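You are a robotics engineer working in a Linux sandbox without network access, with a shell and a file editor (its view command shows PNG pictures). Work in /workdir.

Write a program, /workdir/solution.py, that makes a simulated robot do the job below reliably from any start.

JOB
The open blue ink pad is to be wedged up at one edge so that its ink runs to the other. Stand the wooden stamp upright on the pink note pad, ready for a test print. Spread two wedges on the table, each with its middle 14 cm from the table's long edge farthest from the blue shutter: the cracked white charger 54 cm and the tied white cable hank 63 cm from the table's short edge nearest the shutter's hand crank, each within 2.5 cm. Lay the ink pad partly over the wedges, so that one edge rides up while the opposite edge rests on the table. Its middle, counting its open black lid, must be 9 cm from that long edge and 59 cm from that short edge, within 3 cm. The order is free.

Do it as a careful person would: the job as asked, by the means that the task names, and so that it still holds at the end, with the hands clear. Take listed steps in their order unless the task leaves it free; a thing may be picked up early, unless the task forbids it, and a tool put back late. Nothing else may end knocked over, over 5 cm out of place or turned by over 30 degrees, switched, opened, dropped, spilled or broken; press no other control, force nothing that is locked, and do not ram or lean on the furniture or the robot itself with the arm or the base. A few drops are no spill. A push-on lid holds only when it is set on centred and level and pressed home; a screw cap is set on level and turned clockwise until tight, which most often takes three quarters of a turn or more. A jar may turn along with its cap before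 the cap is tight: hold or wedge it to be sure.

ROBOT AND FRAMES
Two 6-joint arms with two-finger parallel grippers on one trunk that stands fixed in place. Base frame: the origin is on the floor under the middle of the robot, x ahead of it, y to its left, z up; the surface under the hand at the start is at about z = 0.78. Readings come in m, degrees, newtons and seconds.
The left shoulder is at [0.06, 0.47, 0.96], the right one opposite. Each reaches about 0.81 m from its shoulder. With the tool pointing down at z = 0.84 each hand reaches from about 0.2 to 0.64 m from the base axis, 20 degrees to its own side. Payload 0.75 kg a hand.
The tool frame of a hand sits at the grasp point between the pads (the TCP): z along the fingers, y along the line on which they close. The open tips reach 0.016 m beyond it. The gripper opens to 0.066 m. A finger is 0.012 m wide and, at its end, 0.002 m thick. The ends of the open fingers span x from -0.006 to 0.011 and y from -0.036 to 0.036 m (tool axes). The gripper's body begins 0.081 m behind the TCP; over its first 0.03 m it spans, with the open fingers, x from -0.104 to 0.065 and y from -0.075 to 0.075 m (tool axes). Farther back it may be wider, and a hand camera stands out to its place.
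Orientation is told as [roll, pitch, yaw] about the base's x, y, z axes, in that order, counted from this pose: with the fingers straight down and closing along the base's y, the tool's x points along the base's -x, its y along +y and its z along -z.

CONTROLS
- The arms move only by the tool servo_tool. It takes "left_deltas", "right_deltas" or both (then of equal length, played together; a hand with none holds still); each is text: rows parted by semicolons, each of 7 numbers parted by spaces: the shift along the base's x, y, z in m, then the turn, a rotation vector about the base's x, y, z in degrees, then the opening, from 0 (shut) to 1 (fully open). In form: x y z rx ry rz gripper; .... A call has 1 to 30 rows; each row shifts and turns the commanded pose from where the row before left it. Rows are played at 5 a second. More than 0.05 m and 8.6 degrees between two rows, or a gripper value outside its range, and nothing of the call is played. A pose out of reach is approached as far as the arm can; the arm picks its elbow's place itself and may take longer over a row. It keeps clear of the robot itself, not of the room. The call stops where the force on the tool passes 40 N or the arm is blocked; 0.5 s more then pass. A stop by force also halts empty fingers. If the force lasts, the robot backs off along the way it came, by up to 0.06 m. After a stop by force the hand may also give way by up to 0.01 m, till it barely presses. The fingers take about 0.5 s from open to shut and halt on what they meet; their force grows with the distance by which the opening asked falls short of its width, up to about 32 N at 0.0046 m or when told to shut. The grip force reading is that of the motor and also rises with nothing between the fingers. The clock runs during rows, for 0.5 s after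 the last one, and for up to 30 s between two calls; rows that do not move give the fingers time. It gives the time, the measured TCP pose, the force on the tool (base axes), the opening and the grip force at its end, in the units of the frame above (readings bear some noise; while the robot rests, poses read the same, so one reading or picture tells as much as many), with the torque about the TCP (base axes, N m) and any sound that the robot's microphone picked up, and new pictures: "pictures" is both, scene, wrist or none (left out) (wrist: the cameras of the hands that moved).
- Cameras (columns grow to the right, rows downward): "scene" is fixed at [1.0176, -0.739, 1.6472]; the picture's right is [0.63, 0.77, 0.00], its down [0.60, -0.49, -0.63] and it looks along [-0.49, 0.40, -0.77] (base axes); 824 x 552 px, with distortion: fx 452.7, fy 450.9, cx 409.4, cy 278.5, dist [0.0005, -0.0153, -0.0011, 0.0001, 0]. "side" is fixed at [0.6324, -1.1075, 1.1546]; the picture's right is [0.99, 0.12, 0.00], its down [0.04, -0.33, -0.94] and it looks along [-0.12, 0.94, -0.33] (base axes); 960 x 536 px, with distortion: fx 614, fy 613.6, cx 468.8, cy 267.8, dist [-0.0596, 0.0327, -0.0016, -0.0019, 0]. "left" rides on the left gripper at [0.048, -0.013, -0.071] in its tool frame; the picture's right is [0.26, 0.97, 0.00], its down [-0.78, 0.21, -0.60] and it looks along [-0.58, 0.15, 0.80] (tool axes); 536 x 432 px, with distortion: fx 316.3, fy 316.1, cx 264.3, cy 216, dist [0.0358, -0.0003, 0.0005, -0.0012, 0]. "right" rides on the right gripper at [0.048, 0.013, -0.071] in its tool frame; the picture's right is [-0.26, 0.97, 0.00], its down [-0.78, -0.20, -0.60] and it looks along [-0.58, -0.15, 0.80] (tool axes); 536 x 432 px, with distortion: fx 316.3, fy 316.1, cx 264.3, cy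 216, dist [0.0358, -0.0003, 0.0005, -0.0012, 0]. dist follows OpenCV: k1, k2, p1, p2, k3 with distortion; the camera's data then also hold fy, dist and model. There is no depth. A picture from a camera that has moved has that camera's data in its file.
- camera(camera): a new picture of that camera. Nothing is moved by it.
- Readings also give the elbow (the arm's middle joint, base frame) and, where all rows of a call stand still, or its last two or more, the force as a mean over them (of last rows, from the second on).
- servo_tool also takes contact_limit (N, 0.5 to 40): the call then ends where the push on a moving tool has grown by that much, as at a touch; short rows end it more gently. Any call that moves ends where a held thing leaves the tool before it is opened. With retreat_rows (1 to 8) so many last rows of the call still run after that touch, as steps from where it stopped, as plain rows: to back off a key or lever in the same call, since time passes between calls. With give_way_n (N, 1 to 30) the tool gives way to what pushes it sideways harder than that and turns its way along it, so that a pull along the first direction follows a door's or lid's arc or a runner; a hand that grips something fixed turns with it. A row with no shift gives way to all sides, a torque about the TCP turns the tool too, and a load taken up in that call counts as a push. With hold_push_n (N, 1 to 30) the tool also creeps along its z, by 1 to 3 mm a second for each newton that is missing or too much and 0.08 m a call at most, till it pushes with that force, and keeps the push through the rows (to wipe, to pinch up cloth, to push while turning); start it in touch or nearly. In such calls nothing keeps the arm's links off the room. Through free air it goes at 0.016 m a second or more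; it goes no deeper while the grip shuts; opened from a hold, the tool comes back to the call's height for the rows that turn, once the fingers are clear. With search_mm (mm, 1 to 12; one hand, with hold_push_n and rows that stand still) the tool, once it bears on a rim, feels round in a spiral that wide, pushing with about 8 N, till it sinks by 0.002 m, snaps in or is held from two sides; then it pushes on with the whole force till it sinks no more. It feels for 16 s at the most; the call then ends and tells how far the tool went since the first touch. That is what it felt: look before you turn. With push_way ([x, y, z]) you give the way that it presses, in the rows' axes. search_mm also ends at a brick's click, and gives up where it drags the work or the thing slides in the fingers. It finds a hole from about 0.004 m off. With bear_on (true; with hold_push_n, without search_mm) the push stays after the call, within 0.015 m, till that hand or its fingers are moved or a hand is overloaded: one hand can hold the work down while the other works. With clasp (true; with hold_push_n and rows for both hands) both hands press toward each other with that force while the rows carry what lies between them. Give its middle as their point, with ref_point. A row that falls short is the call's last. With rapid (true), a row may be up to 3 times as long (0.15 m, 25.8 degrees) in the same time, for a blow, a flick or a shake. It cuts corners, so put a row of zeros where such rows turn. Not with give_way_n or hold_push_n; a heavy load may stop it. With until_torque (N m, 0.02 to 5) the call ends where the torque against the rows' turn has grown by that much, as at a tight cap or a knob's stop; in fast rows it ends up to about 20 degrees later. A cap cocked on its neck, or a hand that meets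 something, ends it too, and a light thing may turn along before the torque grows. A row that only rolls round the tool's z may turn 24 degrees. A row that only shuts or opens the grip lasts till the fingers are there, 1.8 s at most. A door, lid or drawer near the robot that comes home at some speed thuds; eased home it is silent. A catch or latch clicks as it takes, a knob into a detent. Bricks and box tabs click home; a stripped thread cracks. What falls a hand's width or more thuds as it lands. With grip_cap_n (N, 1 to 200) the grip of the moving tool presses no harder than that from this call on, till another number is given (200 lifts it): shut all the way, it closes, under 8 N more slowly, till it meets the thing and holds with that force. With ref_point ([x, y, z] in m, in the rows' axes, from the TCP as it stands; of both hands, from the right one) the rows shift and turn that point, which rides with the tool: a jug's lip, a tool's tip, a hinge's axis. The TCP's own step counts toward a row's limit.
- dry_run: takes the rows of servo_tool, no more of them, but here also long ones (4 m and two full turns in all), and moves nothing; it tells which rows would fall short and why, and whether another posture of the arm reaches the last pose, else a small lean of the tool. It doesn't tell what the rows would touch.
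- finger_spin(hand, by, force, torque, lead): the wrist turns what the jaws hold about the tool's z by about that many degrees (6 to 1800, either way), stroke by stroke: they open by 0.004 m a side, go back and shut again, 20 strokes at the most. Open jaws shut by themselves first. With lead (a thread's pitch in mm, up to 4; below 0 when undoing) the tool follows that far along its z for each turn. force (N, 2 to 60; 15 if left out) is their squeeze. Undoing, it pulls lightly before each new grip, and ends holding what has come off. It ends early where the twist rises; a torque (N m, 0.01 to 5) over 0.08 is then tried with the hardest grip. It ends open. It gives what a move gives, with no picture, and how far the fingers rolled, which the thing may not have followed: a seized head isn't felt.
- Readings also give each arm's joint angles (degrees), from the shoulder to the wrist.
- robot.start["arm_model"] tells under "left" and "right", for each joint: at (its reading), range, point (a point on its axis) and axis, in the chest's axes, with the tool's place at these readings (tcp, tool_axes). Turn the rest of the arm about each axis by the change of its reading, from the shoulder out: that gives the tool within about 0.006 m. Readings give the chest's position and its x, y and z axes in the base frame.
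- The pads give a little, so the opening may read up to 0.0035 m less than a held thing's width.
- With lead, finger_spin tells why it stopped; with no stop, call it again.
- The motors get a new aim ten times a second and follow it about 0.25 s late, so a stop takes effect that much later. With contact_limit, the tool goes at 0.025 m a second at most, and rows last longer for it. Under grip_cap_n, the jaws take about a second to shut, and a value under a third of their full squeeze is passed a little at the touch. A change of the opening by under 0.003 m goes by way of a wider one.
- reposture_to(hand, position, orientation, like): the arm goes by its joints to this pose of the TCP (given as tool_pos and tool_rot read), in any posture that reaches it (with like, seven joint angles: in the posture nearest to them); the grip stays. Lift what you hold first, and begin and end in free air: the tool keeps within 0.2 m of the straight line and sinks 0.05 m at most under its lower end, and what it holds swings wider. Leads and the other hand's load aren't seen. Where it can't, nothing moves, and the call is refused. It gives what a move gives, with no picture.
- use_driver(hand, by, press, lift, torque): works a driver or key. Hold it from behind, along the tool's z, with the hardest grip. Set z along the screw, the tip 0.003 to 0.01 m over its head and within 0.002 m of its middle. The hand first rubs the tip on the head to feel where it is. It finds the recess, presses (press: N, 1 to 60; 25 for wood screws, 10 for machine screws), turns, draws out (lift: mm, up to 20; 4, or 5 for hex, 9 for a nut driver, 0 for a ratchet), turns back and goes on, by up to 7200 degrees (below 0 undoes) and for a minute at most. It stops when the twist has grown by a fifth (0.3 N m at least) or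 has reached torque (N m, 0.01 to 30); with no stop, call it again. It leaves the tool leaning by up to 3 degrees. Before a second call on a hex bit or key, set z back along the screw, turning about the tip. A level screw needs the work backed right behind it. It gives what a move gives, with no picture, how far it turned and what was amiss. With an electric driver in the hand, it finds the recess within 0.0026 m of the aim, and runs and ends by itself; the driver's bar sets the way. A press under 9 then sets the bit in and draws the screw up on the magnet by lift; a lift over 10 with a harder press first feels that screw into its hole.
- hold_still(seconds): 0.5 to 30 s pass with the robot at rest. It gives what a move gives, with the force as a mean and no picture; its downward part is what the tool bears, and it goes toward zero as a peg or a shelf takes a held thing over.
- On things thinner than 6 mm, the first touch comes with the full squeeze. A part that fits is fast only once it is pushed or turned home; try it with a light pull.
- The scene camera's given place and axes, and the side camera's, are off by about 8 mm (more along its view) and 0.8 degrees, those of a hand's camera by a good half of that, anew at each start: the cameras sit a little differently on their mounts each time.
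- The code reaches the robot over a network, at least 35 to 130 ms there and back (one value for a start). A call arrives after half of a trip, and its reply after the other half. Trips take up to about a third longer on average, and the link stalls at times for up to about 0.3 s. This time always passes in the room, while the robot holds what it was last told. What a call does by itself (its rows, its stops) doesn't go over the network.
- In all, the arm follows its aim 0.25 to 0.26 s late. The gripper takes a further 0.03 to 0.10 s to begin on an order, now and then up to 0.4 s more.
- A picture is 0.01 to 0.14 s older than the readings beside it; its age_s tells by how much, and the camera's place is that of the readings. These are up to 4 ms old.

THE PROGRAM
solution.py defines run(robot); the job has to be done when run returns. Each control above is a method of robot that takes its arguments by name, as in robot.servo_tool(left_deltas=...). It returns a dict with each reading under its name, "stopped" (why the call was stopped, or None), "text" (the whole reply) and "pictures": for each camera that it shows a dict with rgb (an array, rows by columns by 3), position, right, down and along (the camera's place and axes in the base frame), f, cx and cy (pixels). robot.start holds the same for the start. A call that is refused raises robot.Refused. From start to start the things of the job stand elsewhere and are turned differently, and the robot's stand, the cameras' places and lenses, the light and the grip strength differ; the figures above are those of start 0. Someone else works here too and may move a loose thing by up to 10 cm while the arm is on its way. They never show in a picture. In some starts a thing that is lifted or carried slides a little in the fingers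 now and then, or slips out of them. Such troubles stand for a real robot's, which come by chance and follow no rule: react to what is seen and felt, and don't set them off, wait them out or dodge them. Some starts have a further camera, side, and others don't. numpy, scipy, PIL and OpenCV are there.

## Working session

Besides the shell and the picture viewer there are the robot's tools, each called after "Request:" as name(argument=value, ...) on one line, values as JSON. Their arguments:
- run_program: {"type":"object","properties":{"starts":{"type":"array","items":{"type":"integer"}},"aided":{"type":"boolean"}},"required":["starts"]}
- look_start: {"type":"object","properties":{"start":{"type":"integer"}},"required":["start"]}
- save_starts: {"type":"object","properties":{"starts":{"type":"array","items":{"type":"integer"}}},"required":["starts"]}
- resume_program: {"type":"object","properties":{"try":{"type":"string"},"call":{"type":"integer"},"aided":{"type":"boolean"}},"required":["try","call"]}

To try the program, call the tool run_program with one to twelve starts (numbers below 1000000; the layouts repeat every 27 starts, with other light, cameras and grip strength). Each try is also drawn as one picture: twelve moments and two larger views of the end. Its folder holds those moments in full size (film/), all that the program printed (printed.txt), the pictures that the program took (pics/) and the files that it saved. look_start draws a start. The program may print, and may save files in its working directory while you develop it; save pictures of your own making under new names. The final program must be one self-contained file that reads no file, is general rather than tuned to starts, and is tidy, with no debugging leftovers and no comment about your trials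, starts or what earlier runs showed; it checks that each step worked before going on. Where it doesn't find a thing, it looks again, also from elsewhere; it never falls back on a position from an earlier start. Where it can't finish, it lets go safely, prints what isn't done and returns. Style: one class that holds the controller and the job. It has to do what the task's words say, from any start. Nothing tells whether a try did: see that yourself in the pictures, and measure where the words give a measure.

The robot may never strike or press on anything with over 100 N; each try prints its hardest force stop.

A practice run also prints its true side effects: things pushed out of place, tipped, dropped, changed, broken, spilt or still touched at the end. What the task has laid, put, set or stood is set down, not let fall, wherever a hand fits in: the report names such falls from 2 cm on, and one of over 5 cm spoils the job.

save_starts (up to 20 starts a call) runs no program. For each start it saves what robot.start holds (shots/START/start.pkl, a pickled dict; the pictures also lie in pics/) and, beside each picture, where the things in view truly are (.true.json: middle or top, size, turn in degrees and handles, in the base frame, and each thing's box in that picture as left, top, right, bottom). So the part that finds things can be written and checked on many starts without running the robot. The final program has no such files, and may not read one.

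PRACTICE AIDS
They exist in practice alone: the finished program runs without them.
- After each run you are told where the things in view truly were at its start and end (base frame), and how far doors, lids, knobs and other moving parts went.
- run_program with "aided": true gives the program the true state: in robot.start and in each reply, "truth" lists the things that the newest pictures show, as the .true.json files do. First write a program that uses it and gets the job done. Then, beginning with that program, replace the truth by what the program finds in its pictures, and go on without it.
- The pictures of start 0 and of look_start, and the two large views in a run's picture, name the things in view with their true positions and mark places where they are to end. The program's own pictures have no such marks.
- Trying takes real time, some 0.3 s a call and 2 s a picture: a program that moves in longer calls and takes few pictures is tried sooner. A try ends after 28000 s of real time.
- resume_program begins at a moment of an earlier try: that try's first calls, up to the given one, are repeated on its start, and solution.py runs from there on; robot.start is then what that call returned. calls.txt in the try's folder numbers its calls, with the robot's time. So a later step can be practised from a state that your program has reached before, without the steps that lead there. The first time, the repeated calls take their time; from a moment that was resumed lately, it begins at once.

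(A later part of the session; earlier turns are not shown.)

```bash
cd /workdir && sed -n 1,330p src/e_job.py
```

```text
# ---------------------------------------------------------------- the controller and the job

class InkPadJob:
    """Spreads the wedges, stands the stamp on the notes and lays the ink pad over the wedges.

    Poses are true poses in the table's frame. The hands find theirs from the table's grain.
    """

    def __init__(self, robot):
        self.robot = robot
        self.centre = np.zeros(3)
        self.scene = self.map = None
        self.poses = {}
        self.tries = Counter()
        self.arms = [self.make_arm(name) for name in ('left', 'right')]
        self.read(robot.start)

    # ------------------------------------------------------------ arms

    def make_arm(self, name):
        model, chest = self.robot.start['arm_model'][name], np.array(self.robot.start['chest position'])
        axes = np.array(model['axis'])[JOINTS]
        return SimpleNamespace(
            name=name, axes=axes / np.linalg.norm(axes, axis=1, keepdims=True), q0=np.radians(model['at'])[JOINTS],
            points=np.array(model['point'])[JOINTS] + chest, limits=np.radians(model['range'])[JOINTS],
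            p0=np.array(model['tcp']) + chest, R0=Rotation.from_matrix(np.array(model['tool_axes']).T).as_matrix(),
            lag=np.zeros(6), aim=None, order=FULL_OPENING, mount=None, postures=[], errors=[], weights=None, load=None)

    def read(self, reply):
        for arm in self.arms:
            arm.p = np.array(reply[f'{arm.name}_tool_pos'])
            arm.R = Rotation.from_euler('xyz', reply[f'{arm.name}_tool_rot'], degrees=True).as_matrix() @ TOOL_DOWN
            arm.q = joint_angles(arm, arm.p, arm.R, np.radians(reply[f'{arm.name}_joint angles'])[JOINTS])
            arm.opening = reply[f'{arm.name}_opening']

    def error(self, arm, q):
        """The shift and the turn that take the read tool pose to the true one."""
        error = error_kernel(arm, [q], arm.postures) @ arm.weights if arm.postures else np.zeros(6)
        return error[:3] - self.centre, turn(error[3:])

    def learn_error(self, arm, p, R):
        arm.postures.append(arm.q)
        arm.errors.append(np.r_[p + self.centre - arm.p, turn_between(arm.R, R)])
        noise = np.diag(np.tile(np.repeat([0.001, 0.004], 3), len(arm.errors)) ** 2)
        arm.weights = np.linalg.solve(error_kernel(arm, arm.postures, arm.postures) + noise, np.concatenate(arm.errors))

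    def hand(self, arm, q=None):
        """The true pose of the hand, now or in a posture."""
        p, R = (arm.p, arm.R) if q is None else tool_pose(arm, q)[:2]
        shift, twist = self.error(arm, arm.q if q is None else q)
        return p + shift, twist @ R

    def posture(self, arm, p, R):
        """Joint angles for a true pose; one that is too far away is drawn toward the shoulder."""
        wrist = p + self.centre - HAND_LENGTH * R[:, 2] - arm.points[1]
        heading = -np.arctan2(wrist[1], wrist[0])
        q = np.array([heading, 0.3, 1.4, 0.0, 1.2, heading + np.arctan2(-R[0, 1], R[1, 1])])
        for _ in range(2):
            shift, twist = self.error(arm, q)
            at, axes = p - shift, twist.T @ R
            wrist = at - HAND_LENGTH * axes[:, 2] - arm.points[1]
            excess = max(0.0, 1 - np.sqrt(REACH ** 2 - wrist[2] ** 2) / np.linalg.norm(wrist[:2]))
            q = joint_angles(arm, at - excess * wrist * (1, 1, 0), axes, q)
        return (q + np.pi) % (2 * np.pi) - np.pi

    def play(self, arm, rows, **options):
        for start in range(0, len(rows), 30):
            text = ';'.join(' '.join(f'{value:.5f}' for value in (*row, arm.order / FULL_OPENING))
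                            for row in rows[start:start + 30])
            reply = self.robot.servo_tool(**{f'{arm.name}_deltas': text}, **options)
            self.read(reply)
            if reply['stopped']:
                arm.lag = np.zeros(6)
                raise RuntimeError(f'the {arm.name} arm stopped: {reply["stopped"]}')
        return reply

    def move(self, arm, *poses, step=0.025):
        """Go through the poses in straight lines, with each joint led by as much as its friction holds it back."""
        q, arm.aim, rows = arm.q, tool_pose(arm, arm.q + arm.lag), []
        for pose in poses:
            q_from, q_to = q, self.posture(arm, *pose)
            p_from, p_to = tool_pose(arm, q_from)[0], tool_pose(arm, q_to)[0]
            count = int(max(np.linalg.norm(p_to - p_from), 0.22 * abs(q_to - q_from).max()) / step) + 1
            for share in np.arange(1, count + 1) / count:
                between = q_from + share * (q_to - q_from)
                ahead = joint_angles(arm, p_from + share * (p_to - p_from), tool_pose(arm, between)[1], between)
                arm.lag = np.clip(arm.lag + 15 * (ahead - q), -FRICTION_LAG, FRICTION_LAG)
                q, before, arm.aim = ahead, arm.aim, tool_pose(arm, ahead + arm.lag)
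                row = np.r_[arm.aim[0] - before[0], np.degrees(turn_between(before[1], arm.aim[1]))]
                parts = int(max(np.linalg.norm(row[:3]) / 0.045, np.linalg.norm(row[3:]) / 8)) + 1
                rows += [row / parts] * parts
        self.play(arm, rows + [np.zeros(6)])

    def settle(self, arm, p, R):
        """Correct what is left of a move's error, in free air."""
        for _ in range(2):
            at, axes = self.hand(arm)
            if np.linalg.norm((at - p) * (1, 1, 0.5)) > 0.002 or np.linalg.norm(turn_between(axes, R)) > 0.02:
                self.move(arm, (p, R))

    def touch_down(self, arm, p, R):
        """Go slowly to a pose just beyond a touch, and take the push off again."""
        self.move(arm, (p, R), step=0.004)
        arm.lag = np.zeros(6)
        self.play(arm, [np.r_[arm.p - arm.aim[0], np.degrees(turn_between(arm.aim[1], arm.R))], np.zeros(6)])

    def grip(self, arm, opening):
        if opening != arm.order:
            arm.order = opening
            self.play(arm, [np.zeros(6)] * 3)

    def obstacles(self, *ignored):
        stand = np.array([-TABLE[0] / 2 - 0.22, 0, TABLE_Z]), np.eye(3), np.array([0.2, 1.0, 0.07])
        return [stand] + [solid for name, pose in self.poses.items() if name not in (*ignored, 'sheet')
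                          for solid in solids(name, pose)]

    def route_gap(self, arm, postures, obstacles):
        """The least room around the hand and its load on the way through the postures."""
        least = 1.0
        for q_from, q_to in zip(postures, postures[1:]):
            p_from, p_to = self.hand(arm, q_from)[0], self.hand(arm, q_to)[0]
            twist = self.error(arm, (q_from + q_to) / 2)[1]
            count = int(max(np.linalg.norm(p_to - p_from), 0.1 * abs(q_to - q_from).max()) / 0.015) + 2
            for share in np.linspace(0, 1, count):
                p, R = p_from + share * (p_to - p_from), twist @ tool_pose(arm, q_from + share * (q_to - q_from))[1]
                least = min(least, hand_gap(p, R, max(arm.order, arm.opening), obstacles))
                if arm.load:
                    points = arm.load.points @ R.T + p
                    least = min(least, gap(points, obstacles), points[:, 2].min() - TABLE_Z)
        return least

    def route(self, arm, p, R):
        """Waypoints of the lowest clear way from the hand's pose to another."""
        at, axes = self.hand(arm)
        obstacles = self.obstacles(arm.load.name) if arm.load else self.obstacles()
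        margin = 0.012 if arm.load else 0.02
        aside = np.cross(UP, p - at) / (np.linalg.norm((p - at)[:2]) + 0.02)
        options = []
        for rise in (0.0, 0.008, 0.016, 0.028, 0.045, 0.07, 0.1, 0.14):
            a, b = (np.r_[end[:2], max(at[2], p[2]) + rise] for end in (at, p))
            q_a, q_b = self.posture(arm, a, axes), self.posture(arm, b, R)
            for detour in (0.0, 0.05, -0.05, 0.1, -0.1) if arm.load else (0.0,):
                via = [((a + b) / 2 + detour * aside, self.hand(arm, (q_a + q_b) / 2)[1])] if detour else []
                room = self.route_gap(arm, [q_a, *(self.posture(arm, *pose) for pose in via), q_b], obstacles)
                options.append((room, [(a, axes), *via, (b, R), (p, R)]))
                if room >= margin:
                    return options[-1][1]
        return max(options, key=first)[1]

    def travel(self, arm, p, R):
        self.move(arm, *self.route(arm, p, R))

    def park(self, arm):
        p = arm.points[1] * (1, 0.7, 1) + (0.17, 0, 0.06) - self.centre
        if np.linalg.norm(self.hand(arm)[0] - p) > 0.03:
            self.travel(arm, p, yawed(np.arctan2(-0.3 * arm.points[1][1], 0.3)) @ TOOL_DOWN)
        self.grip(arm, FULL_OPENING)

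    # ------------------------------------------------------------ seeing

    def scene_view(self):
        view = make_view(self.robot.camera(camera='scene')['pictures']['scene'])
        return moved(view, self.scene.R, self.scene.C) if self.scene else view

    def map_table(self):
        for _ in range(4):
            found = find_table(self.scene_view())
            if found:
                self.scene, self.centre = found
                self.map = top_view(self.scene, GROUND)
                return
        raise RuntimeError('the table was not found')

    def hand_view(self, arm, measure=True):
        """A picture from the hand, at its true pose and with the fingers and their load blanked."""
        view = make_view(self.play(arm, [np.zeros(6)], pictures='wrist')['pictures'][arm.name])
        mount = moved(view, arm.R.T @ view.R, (view.C - arm.p) @ arm.R)
        if not arm.mount and arm.order == FULL_OPENING:
            arm.mount = find_mount(mount, arm.opening)
            if arm.mount:
                arm.postures, arm.errors = [], []
        mount = arm.mount or mount
        p, R = self.hand(arm)
        view = moved(view, R @ mount.R, p + R @ mount.C)
        found = measure and locate(view, self.map, p, (0.02, 0.006) if arm.postures else (0.05, 0.012))
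        if found:
            R = found.R @ mount.R.T
            self.learn_error(arm, found.C - R @ mount.C, R)
            p, R = self.hand(arm)
            view = moved(view, R @ mount.R, p + R @ mount.C)
        hiders = fingers(arm.opening) + ([arm.load.points] if arm.load else [])
        return blanked(view, [points @ R.T + p for points in hiders])

    def view_from_above(self, arm, place):
        """Go where the hand's camera has a good view of the place, and take it."""
        for other in self.arms:
            if other is not arm:
                self.park(other)
        away = place[:2] + self.centre[:2] - arm.points[1][:2]
        axes = yawed(np.arctan2(away[1], away[0]))
        self.grip(arm, FULL_OPENING)
        for back, height in ((0.045, 0.13), (0.07, 0.17), (0.02, 0.2)):
            known = len(arm.postures)
            offset = -max(back, np.linalg.norm(away) - 0.53), -0.018 * np.sign(arm.points[1][1]), height
            self.travel(arm, place[:3] + axes @ offset, axes @ TOOL_DOWN)
            view = self.hand_view(arm)
            if arm.mount and len(arm.postures) != known:
                break
        return view

    def look_at(self, arm, name):
        """Update a thing's pose from above; tells whether it was there."""
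        pose = self.poses[name]
        return self.inspect(self.view_from_above(arm, pose[:3] + axes_of(pose) @ MODELS[name].looks[0][2].mean(0)), name)

    def rests(self, name):
        """The ways in which a thing may rest, as (z, roll, pitch)."""
        if name == 'pad':
            return [(TABLE_Z + BOX_HEIGHT, 0, 0), (TABLE_Z, 0, 0), (TABLE_Z + 0.055 * np.sin(PAD_TILT), 0, -PAD_TILT)]
        if name == 'stamp':
            return [(TABLE_Z, 0, 0), (TABLE_Z + 0.016, np.pi / 2, 0)]
        return [(TABLE_Z, 0, 0)]

    def on_notes(self, pose, within=0.038):
        notes = self.poses.get('notes')
        return notes is not None and abs((pose[:3] - notes[:3]) @ axes_of(notes))[:2].max() < within

    def spot(self, view, name, hiders, near=None, rests=None, trust=0.0):
        """A thing's pose in a view, or None. It is sought near a pose or all over the table.

        Where its known pose is borne out or hidden, that is tried too and favoured by trust.
        """
        view = blanked(view, [body for other in hiders if other in self.poses and other not in (name, 'notes')
                              and (name, other) != ('pad', 'box') for body in bodies(other, self.poses[other])])
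        low, high = (-TABLE / 2, TABLE / 2) if near is None else (near[:2] - 0.14, near[:2] + 0.14)
        fit, pose = max((search(view, name, low, high, rest) for rest in rests or self.rests(name)), key=first)
        if fit > 0 and name == 'pad' and not rests:
            pose = rest_pad(view, pose)
        if fit > 0 and name == 'stamp' and pose[3] < 0.5 and self.on_notes(pose):
            _, pose = refine(view, name, pose + (0, 0, 0.01, 0, 0, 0), (0.006, 0.006, 0, 0, 0, 0.1))
        options = [(FOUND, None)]
        if fit > 0 and likeness(view, name, pose[None])[0] > FOUND:
            options.append((likeness(view, name, pose[None], hidden=UNSEEN)[0], pose))
        if name in self.poses:
            fit, pose = refine(view, name, self.poses[name], hidden=UNSEEN)
            options.append((fit + trust, pose))
        return max(options, key=first)[1]

    def note(self, name, pose):
        if pose is None:
            self.poses.pop(name, None)
            return
        self.poses[name] = pose
        if name == 'pad' and pose[2] > TABLE_Z + 0.75 * BOX_HEIGHT:
            self.poses['box'] = np.r_[pose[:2], TABLE_Z, 0, 0, pose[5]]

    def inspect(self, view, name, trust=0.0):
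        """Update a thing's pose from a hand's view, or forget it; tells whether it was there."""
        known = self.poses[name]
        self.note(name, self.spot(view, name, self.poses, known, [known[2:5]] if trust else None, trust))
        return name in self.poses

    def survey(self):
        """Check all poses with the scene camera, and have the hands look for what has moved or doesn't show."""
        for arm in self.arms:
            self.park(arm)
        view, fresh, hiders, doubts = self.scene_view(), not self.poses, ['box'], {}
        for name in ('stack', 'pad', 'sheet', 'notes', 'stamp', 'charger', 'hank'):
            known, movable = self.poses.get(name), name not in ('stack', 'sheet')
            if known is None or movable:
                pose = self.spot(view, name, hiders, rests=self.rests(name)[:1] if name == 'pad' else None, trust=0.1)
                if not movable or (fresh and pose is not None):
                    self.note(name, pose)
                elif known is None or pose is None or self.shift(name, known, pose) > 0.012:
                    doubts[name] = [hint for hint in (known, pose) if hint is not None]
            hiders.append(name)
        for name, hints in doubts.items():
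            self.seek(name, hints)

    def shift(self, name, a, b):
        """How far the place where a thing is gripped lies apart in two of its poses."""
        point = getattr(MODELS[name], 'grip', (0, 0, 0))
        return np.linalg.norm(a[:3] + axes_of(a) @ point - b[:3] - axes_of(b) @ point)

    def nearest_arm(self, place):
        return min(self.arms, key=lambda arm: np.linalg.norm(place[:2] + self.centre[:2] - arm.points[1][:2]))

    def seek(self, name, hints):
        """Look for a thing with the hands' cameras: at the hinted poses, then all over the near side of the table."""
        for hint in hints:
            self.poses[name] = hint
            if self.look_at(self.nearest_arm(hint), name):
                return
        for y, x in product((-0.4, -0.2, 0.0, 0.2, 0.4), (-0.28, -0.1)):
            place = np.array([x, y, TABLE_Z + 0.1])
            arm = self.nearest_arm(place)
            self.note(name, self.spot(self.view_from_above(arm, place), name, self.poses))
            if name in self.poses and self.look_at(arm, name):
                return

    # ------------------------------------------------------------ where things belong

    def crest(self, name, pose):
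        """The x and the height of the edge on which a wedge bears the pad."""
        points = MODELS[name].crest @ axes_of(pose).T
        return pose[0] + points[:, 0].min(), points[0, 2]

    def is_done(self, name):
        if any(needed not in self.poses for needed in (name, *SUPPORTS[name])):
            return False
        pose, slack = self.poses[name], 0.002 * self.tries[name]
        if name == 'stamp':
            return pose[3] < 0.5 and self.on_notes(pose, within=0.014)
        axes = axes_of(pose)
        miss = np.linalg.norm((pose[:3] + axes @ (0, 0, 0.008))[:2] - TARGETS[name])
        if name == 'pad':
            square = abs(pose[0] - self.goals(name)[0][1][0]) < 0.007 + slack and abs(axes[1, 0]) < 0.2
            tilted = -0.45 < axes[0, 2] < -0.17 and abs(axes[1, 2]) < 0.15
            return miss < 0.022 and square and tilted and bodies(name, pose)[0][:, 2].min() < TABLE_Z + 0.005
        return miss < 0.02 and (abs(self.crest(name, pose)[0] - CRESTS[name]) < 0.004 + slack or self.is_done('pad'))

    def goals(self, name):
        """Poses that finish a thing, each with a cost."""
        if name == 'stamp':
            angles = np.arange(16) * np.pi / 8
            return [(0.3 * np.sin(2 * angle) ** 2, self.poses['notes'] + (0, 0, 0.01, 0, 0, angle)) for angle in angles]
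        if name == 'pad':
            crests = {wedge: self.crest(wedge, self.poses[wedge]) for wedge in SPANS}
```

```bash
cd /workdir && sed -n 330,600p src/e_job.py
```

```text
            crests = {wedge: self.crest(wedge, self.poses[wedge]) for wedge in SPANS}
            foot = np.mean([x - SPANS[wedge] for wedge, (x, _) in crests.items()])
            tilt = max(np.arctan2(height, x - foot) for x, height in crests.values())
            middle = foot + 0.055 * np.cos(tilt), TARGETS['pad'][1], TABLE_Z + 0.055 * np.sin(tilt)
            return [(0.0, np.r_[middle, 0, -tilt, 0]), (1.0, np.r_[middle, 0, tilt, np.pi])]
        # The pad tips onto both wedges when they bear it far apart, so the charger lies a little outward.
        charger, goals = name == 'charger', []
        for square, skew in product(np.arange(0, 6, np.pi / 2 if charger else np.pi), (0, 0.2, -0.2, 0.4, -0.4)):
            pose = np.r_[TARGETS[name] + (0, 0.005 * charger), TABLE_Z, 0, 0, square + skew]
            ahead = CRESTS[name] - self.crest(name, pose)[0]
            inward = max(0.0, np.sin(pose[5]) if charger else -8 * skew)
            if abs(ahead) < 0.013:
                goals.append((4 * skew ** 2 + (ahead / 0.025) ** 2 + 0.3 * inward, pose + (ahead, 0, 0, 0, 0, 0)))
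        return goals

    def rest_stops(self, name):
        """Poses in which a thing can wait where both hands reach it."""
        zone = [(np.r_[TARGETS['pad'] + (0.02, 0), TABLE_Z], np.eye(3), np.array([0.1, 0.1, 0.1]))]
        stops = []
        for place in grid((-0.31, -0.35), (-0.08, 0.4), 0.05, TABLE_Z).reshape(-1, 3):
            far = [np.linalg.norm(place[:2] + self.centre[:2] - arm.points[1][:2]) for arm in self.arms]
            for yaw in (0.0, np.pi) if name == 'pad' else np.arange(8) * np.pi / 4:
                pose = np.r_[place, 0, 0, yaw]
                points = np.concatenate(bodies(name, pose))
                if np.linalg.norm(place[:2] - self.poses[name][:2]) > 0.04 and gap(points, self.obstacles(name)) > 0.025:
                    if name in ('charger', 'hank') or gap(points, zone) > 0:
                        stops.append((10 * (np.linalg.norm(place[:2] - TARGETS['pad']) if name == 'pad' else max(far)), pose))
        return sorted(stops, key=first)[:80]

    # ------------------------------------------------------------ planning a grasp

    def grasps(self, name):
        """Costs, places and axes of the hand around a thing, and the skews by which shutting it turns the thing."""
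        model, pose = MODELS[name], self.poses[name]
        axes, grasps = axes_of(pose), []
        if name == 'pad':
            for (cost, point, heading), flip in product(model.lid_walls, (0, np.pi)):
                R = axes @ yawed(heading + flip) @ TOOL_DOWN
                grasps.append((cost, pose[:3] + axes @ point - R @ TIP, R, 0.0))
            return grasps
        sides, rolls = [(0.0, 0.0, 0.003)], (0, 0.13, -0.13, 0.26, -0.26)
        if name == 'charger':
            sides.append((1.5, np.pi / 2, 0.013))
        if name == 'stamp':
            sides = [(0.0, heading, 0.003) for heading in (np.arange(6) * np.pi / 6 if pose[3] < 0.5 else [np.pi / 2])]
            rolls = (0,)
        point, tips = pose[:3] + axes @ model.grip, np.concatenate(fingers(model.opening)) - TIP
        for (cost, heading, floor), flip, pitch, roll, skew in product(sides, (0, np.pi), np.linspace(-0.8, 0.8, 15),
                                                                       rolls, model.skews):
            R = yawed(pose[5] + heading + flip + skew) @ turn((roll, 0, 0)) @ turn((0, pitch, 0)) @ TOOL_DOWN
            depth = min(0.022, (point[2] + (tips @ R[2]).min() - TABLE_Z - floor) / -R[2, 2])
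            cost += (pitch / 0.8) ** 2 + (roll / 0.26) ** 2 + (0.5 + 2 * abs(skew) / max(model.skews) if skew else 0)
            if depth > 0 or (heading and depth > -0.006):
                grasps.append((cost, point + depth * R[:, 2] - R @ TIP, R, skew))
        return grasps

    def twisted(self, name, pose, angle):
        """A thing's pose after a turn about the upright through its grip."""
        point = pose[:3] + axes_of(pose) @ MODELS[name].grip
        return np.r_[point + yawed(angle) @ (pose[:3] - point), pose[3:5], pose[5] + angle]

    def stretch_cost(self, arm, p, R):
        shift, twist = self.error(arm, arm.postures[-1] if arm.postures else arm.q)
        stretch = np.linalg.norm(p - shift - HAND_LENGTH * R[..., 2] @ twist - arm.points[1], axis=-1)
        return np.where(stretch < REACH, 0.8 * ((stretch - 0.56).clip(0) / 0.035) ** 2, np.inf)

    def pose_cost(self, arm, name, p, R, obstacles):
        """The cost of a hand's pose for its lack of room and for its posture."""
        backs = (0.012 if name == 'pad' else 0.0, 0.025, 0.05)
        room = min(hand_gap(p - back * R[:, 2], R, MODELS[name].opening, obstacles) for back in backs)
        if room < 0.004:
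            return np.inf
        q = self.posture(arm, p, R)
        at, axes = self.hand(arm, q)
        if np.linalg.norm(at - p) > 0.003 or np.linalg.norm(turn_between(axes, R)) > 0.02 or q[4] < 0.15 \
                or (q < arm.limits[:, 0] + 0.12).any() or (q > arm.limits[:, 1] - 0.12).any():
            return np.inf
        return (max(0, 0.02 - room) / 0.014) ** 2 + 0.5 * (q[5] / np.pi) ** 2 + 0.2 * q[3] ** 2 + 4 * max(0, 0.5 - q[4]) ** 2

    def plan(self, name, goals, arms):
        """The cheapest way to take a thing to one of the goals, or None."""
        start, obstacles = self.poses[name], self.obstacles(name)
        beside = self.obstacles(name, *SUPPORTS[name])
        goals = [(cost, goal) for cost, goal in goals if gap(np.concatenate(bodies(name, goal)), beside) > 0.005]
        if not goals:
            return None
        costs, places, turns, skews = map(np.array, zip(*self.grasps(name)))
        held, ends = np.array([self.twisted(name, start, skew) for skew in skews]), np.array([goal for _, goal in goals])
        changes = axes_of(ends)[:, None] @ axes_of(held).transpose(0, 2, 1)
        ends, end_turns = (changes @ (places - held[:, :3])[..., None])[..., 0] + ends[:, None, :3], changes @ turns
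        awkward = 0.5 * (np.arccos(-end_turns[..., 2, 2].clip(-1, 1)) / 0.8) ** 2
        if name == 'pad':
            awkward += 60 * (ends[..., 2].max() - ends[..., 2])
        best = None
        for arm in arms:
            totals = costs + self.stretch_cost(arm, places, turns) + self.stretch_cost(arm, ends, end_turns) + awkward
            totals += np.array([[cost] for cost, _ in goals])
            picks, tried = {}, 0
            for i, j in zip(*np.unravel_index(np.argsort(totals, axis=None), totals.shape)):
                if totals[i, j] >= (best.cost if best else np.inf) or tried > 200:
                    break
                if j not in picks:
                    picks[j] = self.pose_cost(arm, name, places[j], turns[j], obstacles)
                cost = totals[i, j] + picks[j]
                if cost < (best.cost if best else np.inf):
                    cost, tried = cost + self.pose_cost(arm, name, ends[i, j], end_turns[i, j], obstacles), tried + 1
                if cost < (best.cost if best else np.inf):
                    best = SimpleNamespace(cost=cost, name=name, arm=arm, pick=(places[j], turns[j], skews[j]),
                                           goal=goals[i][1])
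        return best

    # ------------------------------------------------------------ moving a thing

    def transfer(self, plan, goals):
        """Look at the goal and at the thing, take the thing there and look at the result."""
        arm, name = plan.arm, plan.name
        self.tries[name] += 1
        view = self.view_from_above(arm, plan.goal)
        for support in SUPPORTS[name] if goals == self.goals else ():
            if not self.inspect(view, support, trust=0.02):
                raise RuntimeError(f'the {support} is not where it was')
        if not self.look_at(arm, name):
            raise RuntimeError(f'the {name} is not where it was')
        plan = self.plan(name, goals(name), [arm])
        if not plan:
            raise RuntimeError(f'the {arm.name} hand cannot move the {name} from where it is')
        self.pick(arm, name, *plan.pick)
        self.put(arm, name, self.carry(arm, name, plan.goal))
        self.look_at(arm, name)

    def pick(self, arm, name, p, R, skew):
        model, planned = MODELS[name], self.poses[name]
        self.travel(arm, p - 0.065 * R[:, 2] + 0.015 * R[:, 0], R)
        if not self.inspect(self.hand_view(arm), name, trust=min(0.1 * self.tries[name], 0.4)):
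            raise RuntimeError(f'the {name} is not where it was')
        pose = self.poses[name]
        change = axes_of(pose) @ axes_of(planned).T
        if self.shift(name, planned, pose) > 0.012 or np.linalg.norm(turn_between(np.eye(3), change)) > 0.25:
            raise RuntimeError(f'the {name} has moved')
        p, R = pose[:3] + change @ (p - planned[:3]), change @ R
        self.grip(arm, model.opening)
        near = p - (0.02 if name == 'pad' else 0.035) * R[:, 2]
        self.move(arm, (near, R), step=0.012)
        self.settle(arm, near, R)
        if name == 'pad':
            self.touch_down(arm, p + 0.004 * R[:, 2], R)
        else:
            self.move(arm, (p, R), step=0.005)
        self.grip(arm, 0.0)
        if not 0.4 * model.width < arm.opening < model.width + 0.012:
            raise RuntimeError(f'the fingers missed the {name}')
        (at, axes), pose = self.hand(arm), self.twisted(name, pose, skew)
        pose[:2] += axes[:2, 1] * (axes[:, 1] @ (at + axes @ TIP - p - R @ TIP))
        points = np.concatenate(bodies(name, pose))
        arm.load = SimpleNamespace(name=name, points=(points - at) @ axes, p=(pose[:3] - at) @ axes,
                                   R=axes.T @ axes_of(pose))
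        self.move(arm, (at + 0.02 * UP, axes), step=0.006)
        self.check_hold(arm)

    def check_hold(self, arm):
        if arm.opening < 0.4 * MODELS[arm.load.name].width:
            raise RuntimeError(f'the {arm.load.name} has left the fingers')

    def holding(self, arm, pose, lift=0.0):
        """The hand's pose when its load is at a pose."""
        R = axes_of(pose) @ arm.load.R.T
        return pose[:3] + lift * UP - R @ arm.load.p, R

    def carry(self, arm, name, goal):
        """Bring the load over its goal and return that; where the notes have moved, the goal moves with them."""
        for _ in range(4):
            level = np.r_[goal[:3], goal[3:5] * (name != 'pad'), goal[5]]
            self.travel(arm, *self.holding(arm, level, 0.035 if name == 'pad' else 0.018))
            view = self.hand_view(arm)
            self.check_hold(arm)
            if name != 'stamp' or not self.on_notes(goal):
                break
            found = self.inspect(view, 'notes', trust=0.1)
            if found and self.on_notes(goal, within=0.01):
                break
            obstacles = self.obstacles(name)
            options = [(cost + self.pose_cost(arm, name, *self.holding(arm, pose), obstacles), pose)
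                       for cost, pose in (self.goals(name) if found else ())]
            goal = min(options + [(100, self.poses[name])], key=first)[1]
        return goal

    def put(self, arm, name, goal):
        self.move(arm, self.holding(arm, goal, 0.012), step=0.008)
        self.settle(arm, *self.holding(arm, goal, 0.012))
        self.touch_down(arm, *self.holding(arm, goal, -0.003))
        self.poses[name] = goal.copy()
        self.let_go(arm, 0.012 if name == 'pad' else MODELS[name].opening)

    def let_go(self, arm, opening):
        arm.load = None
        self.grip(arm, opening)
        p, R = self.hand(arm)
        self.move(arm, (p - 0.05 * R[:, 2], R), step=0.01)

    def recover(self):
        """After a mishap: set down what is still held, and get the fingers clear."""
        for arm in self.arms:
            p, R = self.hand(arm)
            if arm.load and arm.opening > 0.4 * MODELS[arm.load.name].width:
                points = arm.load.points @ R.T + p
                obstacles, drop = self.obstacles(arm.load.name), 0.0
                while gap(points - drop * UP, obstacles) > 0.001 and points[:, 2].min() - drop > TABLE_Z:
                    drop += 0.001
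                self.move(arm, (p - drop * UP, R), step=0.005)
            if arm.order < FULL_OPENING or p[2] < TABLE_Z + 0.1:
                self.let_go(arm, min(FULL_OPENING, arm.opening + 0.015))

    # ------------------------------------------------------------ the job

    def undone(self):
        return [name for name in ('charger', 'hank', 'stamp', 'pad') if not self.is_done(name)]

    def step(self):
        """Move one thing on: to its goal or, where none can go there, to a rest stop. Tells whether one could move."""
        undone = self.undone()
        wedged = 'charger' not in undone and 'hank' not in undone
        ready = [name for name in undone if name in self.poses and (wedged or name != 'pad')
                 and (name != 'stamp' or 'notes' in self.poses)]
        plans = [plan for plan in (self.plan(name, self.goals(name), self.arms) for name in ready) if plan]
        plans = [plan for plan in plans if plan.name != 'pad'] or plans
        if plans:
            self.transfer(next((plan for plan in plans if plan.cost < 3.5), plans[0]), self.goals)
            return True
        in_the_way = ['pad'] if 'pad' in self.poses and not wedged \
            and np.linalg.norm(self.poses['pad'][:2] - TARGETS['pad']) < 0.12 else []
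        for name in in_the_way + ready:
            plan = self.plan(name, self.rest_stops(name), self.arms)
            if plan:
                self.transfer(plan, self.rest_stops)
                return True
        return False

    def run(self):
        for _ in range(24):
            try:
                self.recover()
                if not self.scene:
                    for arm in self.arms:
                        self.park(arm)
                    self.map_table()
                self.survey()
                if not self.undone() or not self.step():
                    break
            except (RuntimeError, self.robot.Refused) as mishap:
                print(f'Looking again, because {mishap}.')
        else:
            self.recover()
        for arm in self.arms:
            self.park(arm)
        print(f'Not done: {", ".join(self.undone())}.' if self.undone() else 'The job is done.')


def run(robot):
    InkPadJob(robot).run()
```

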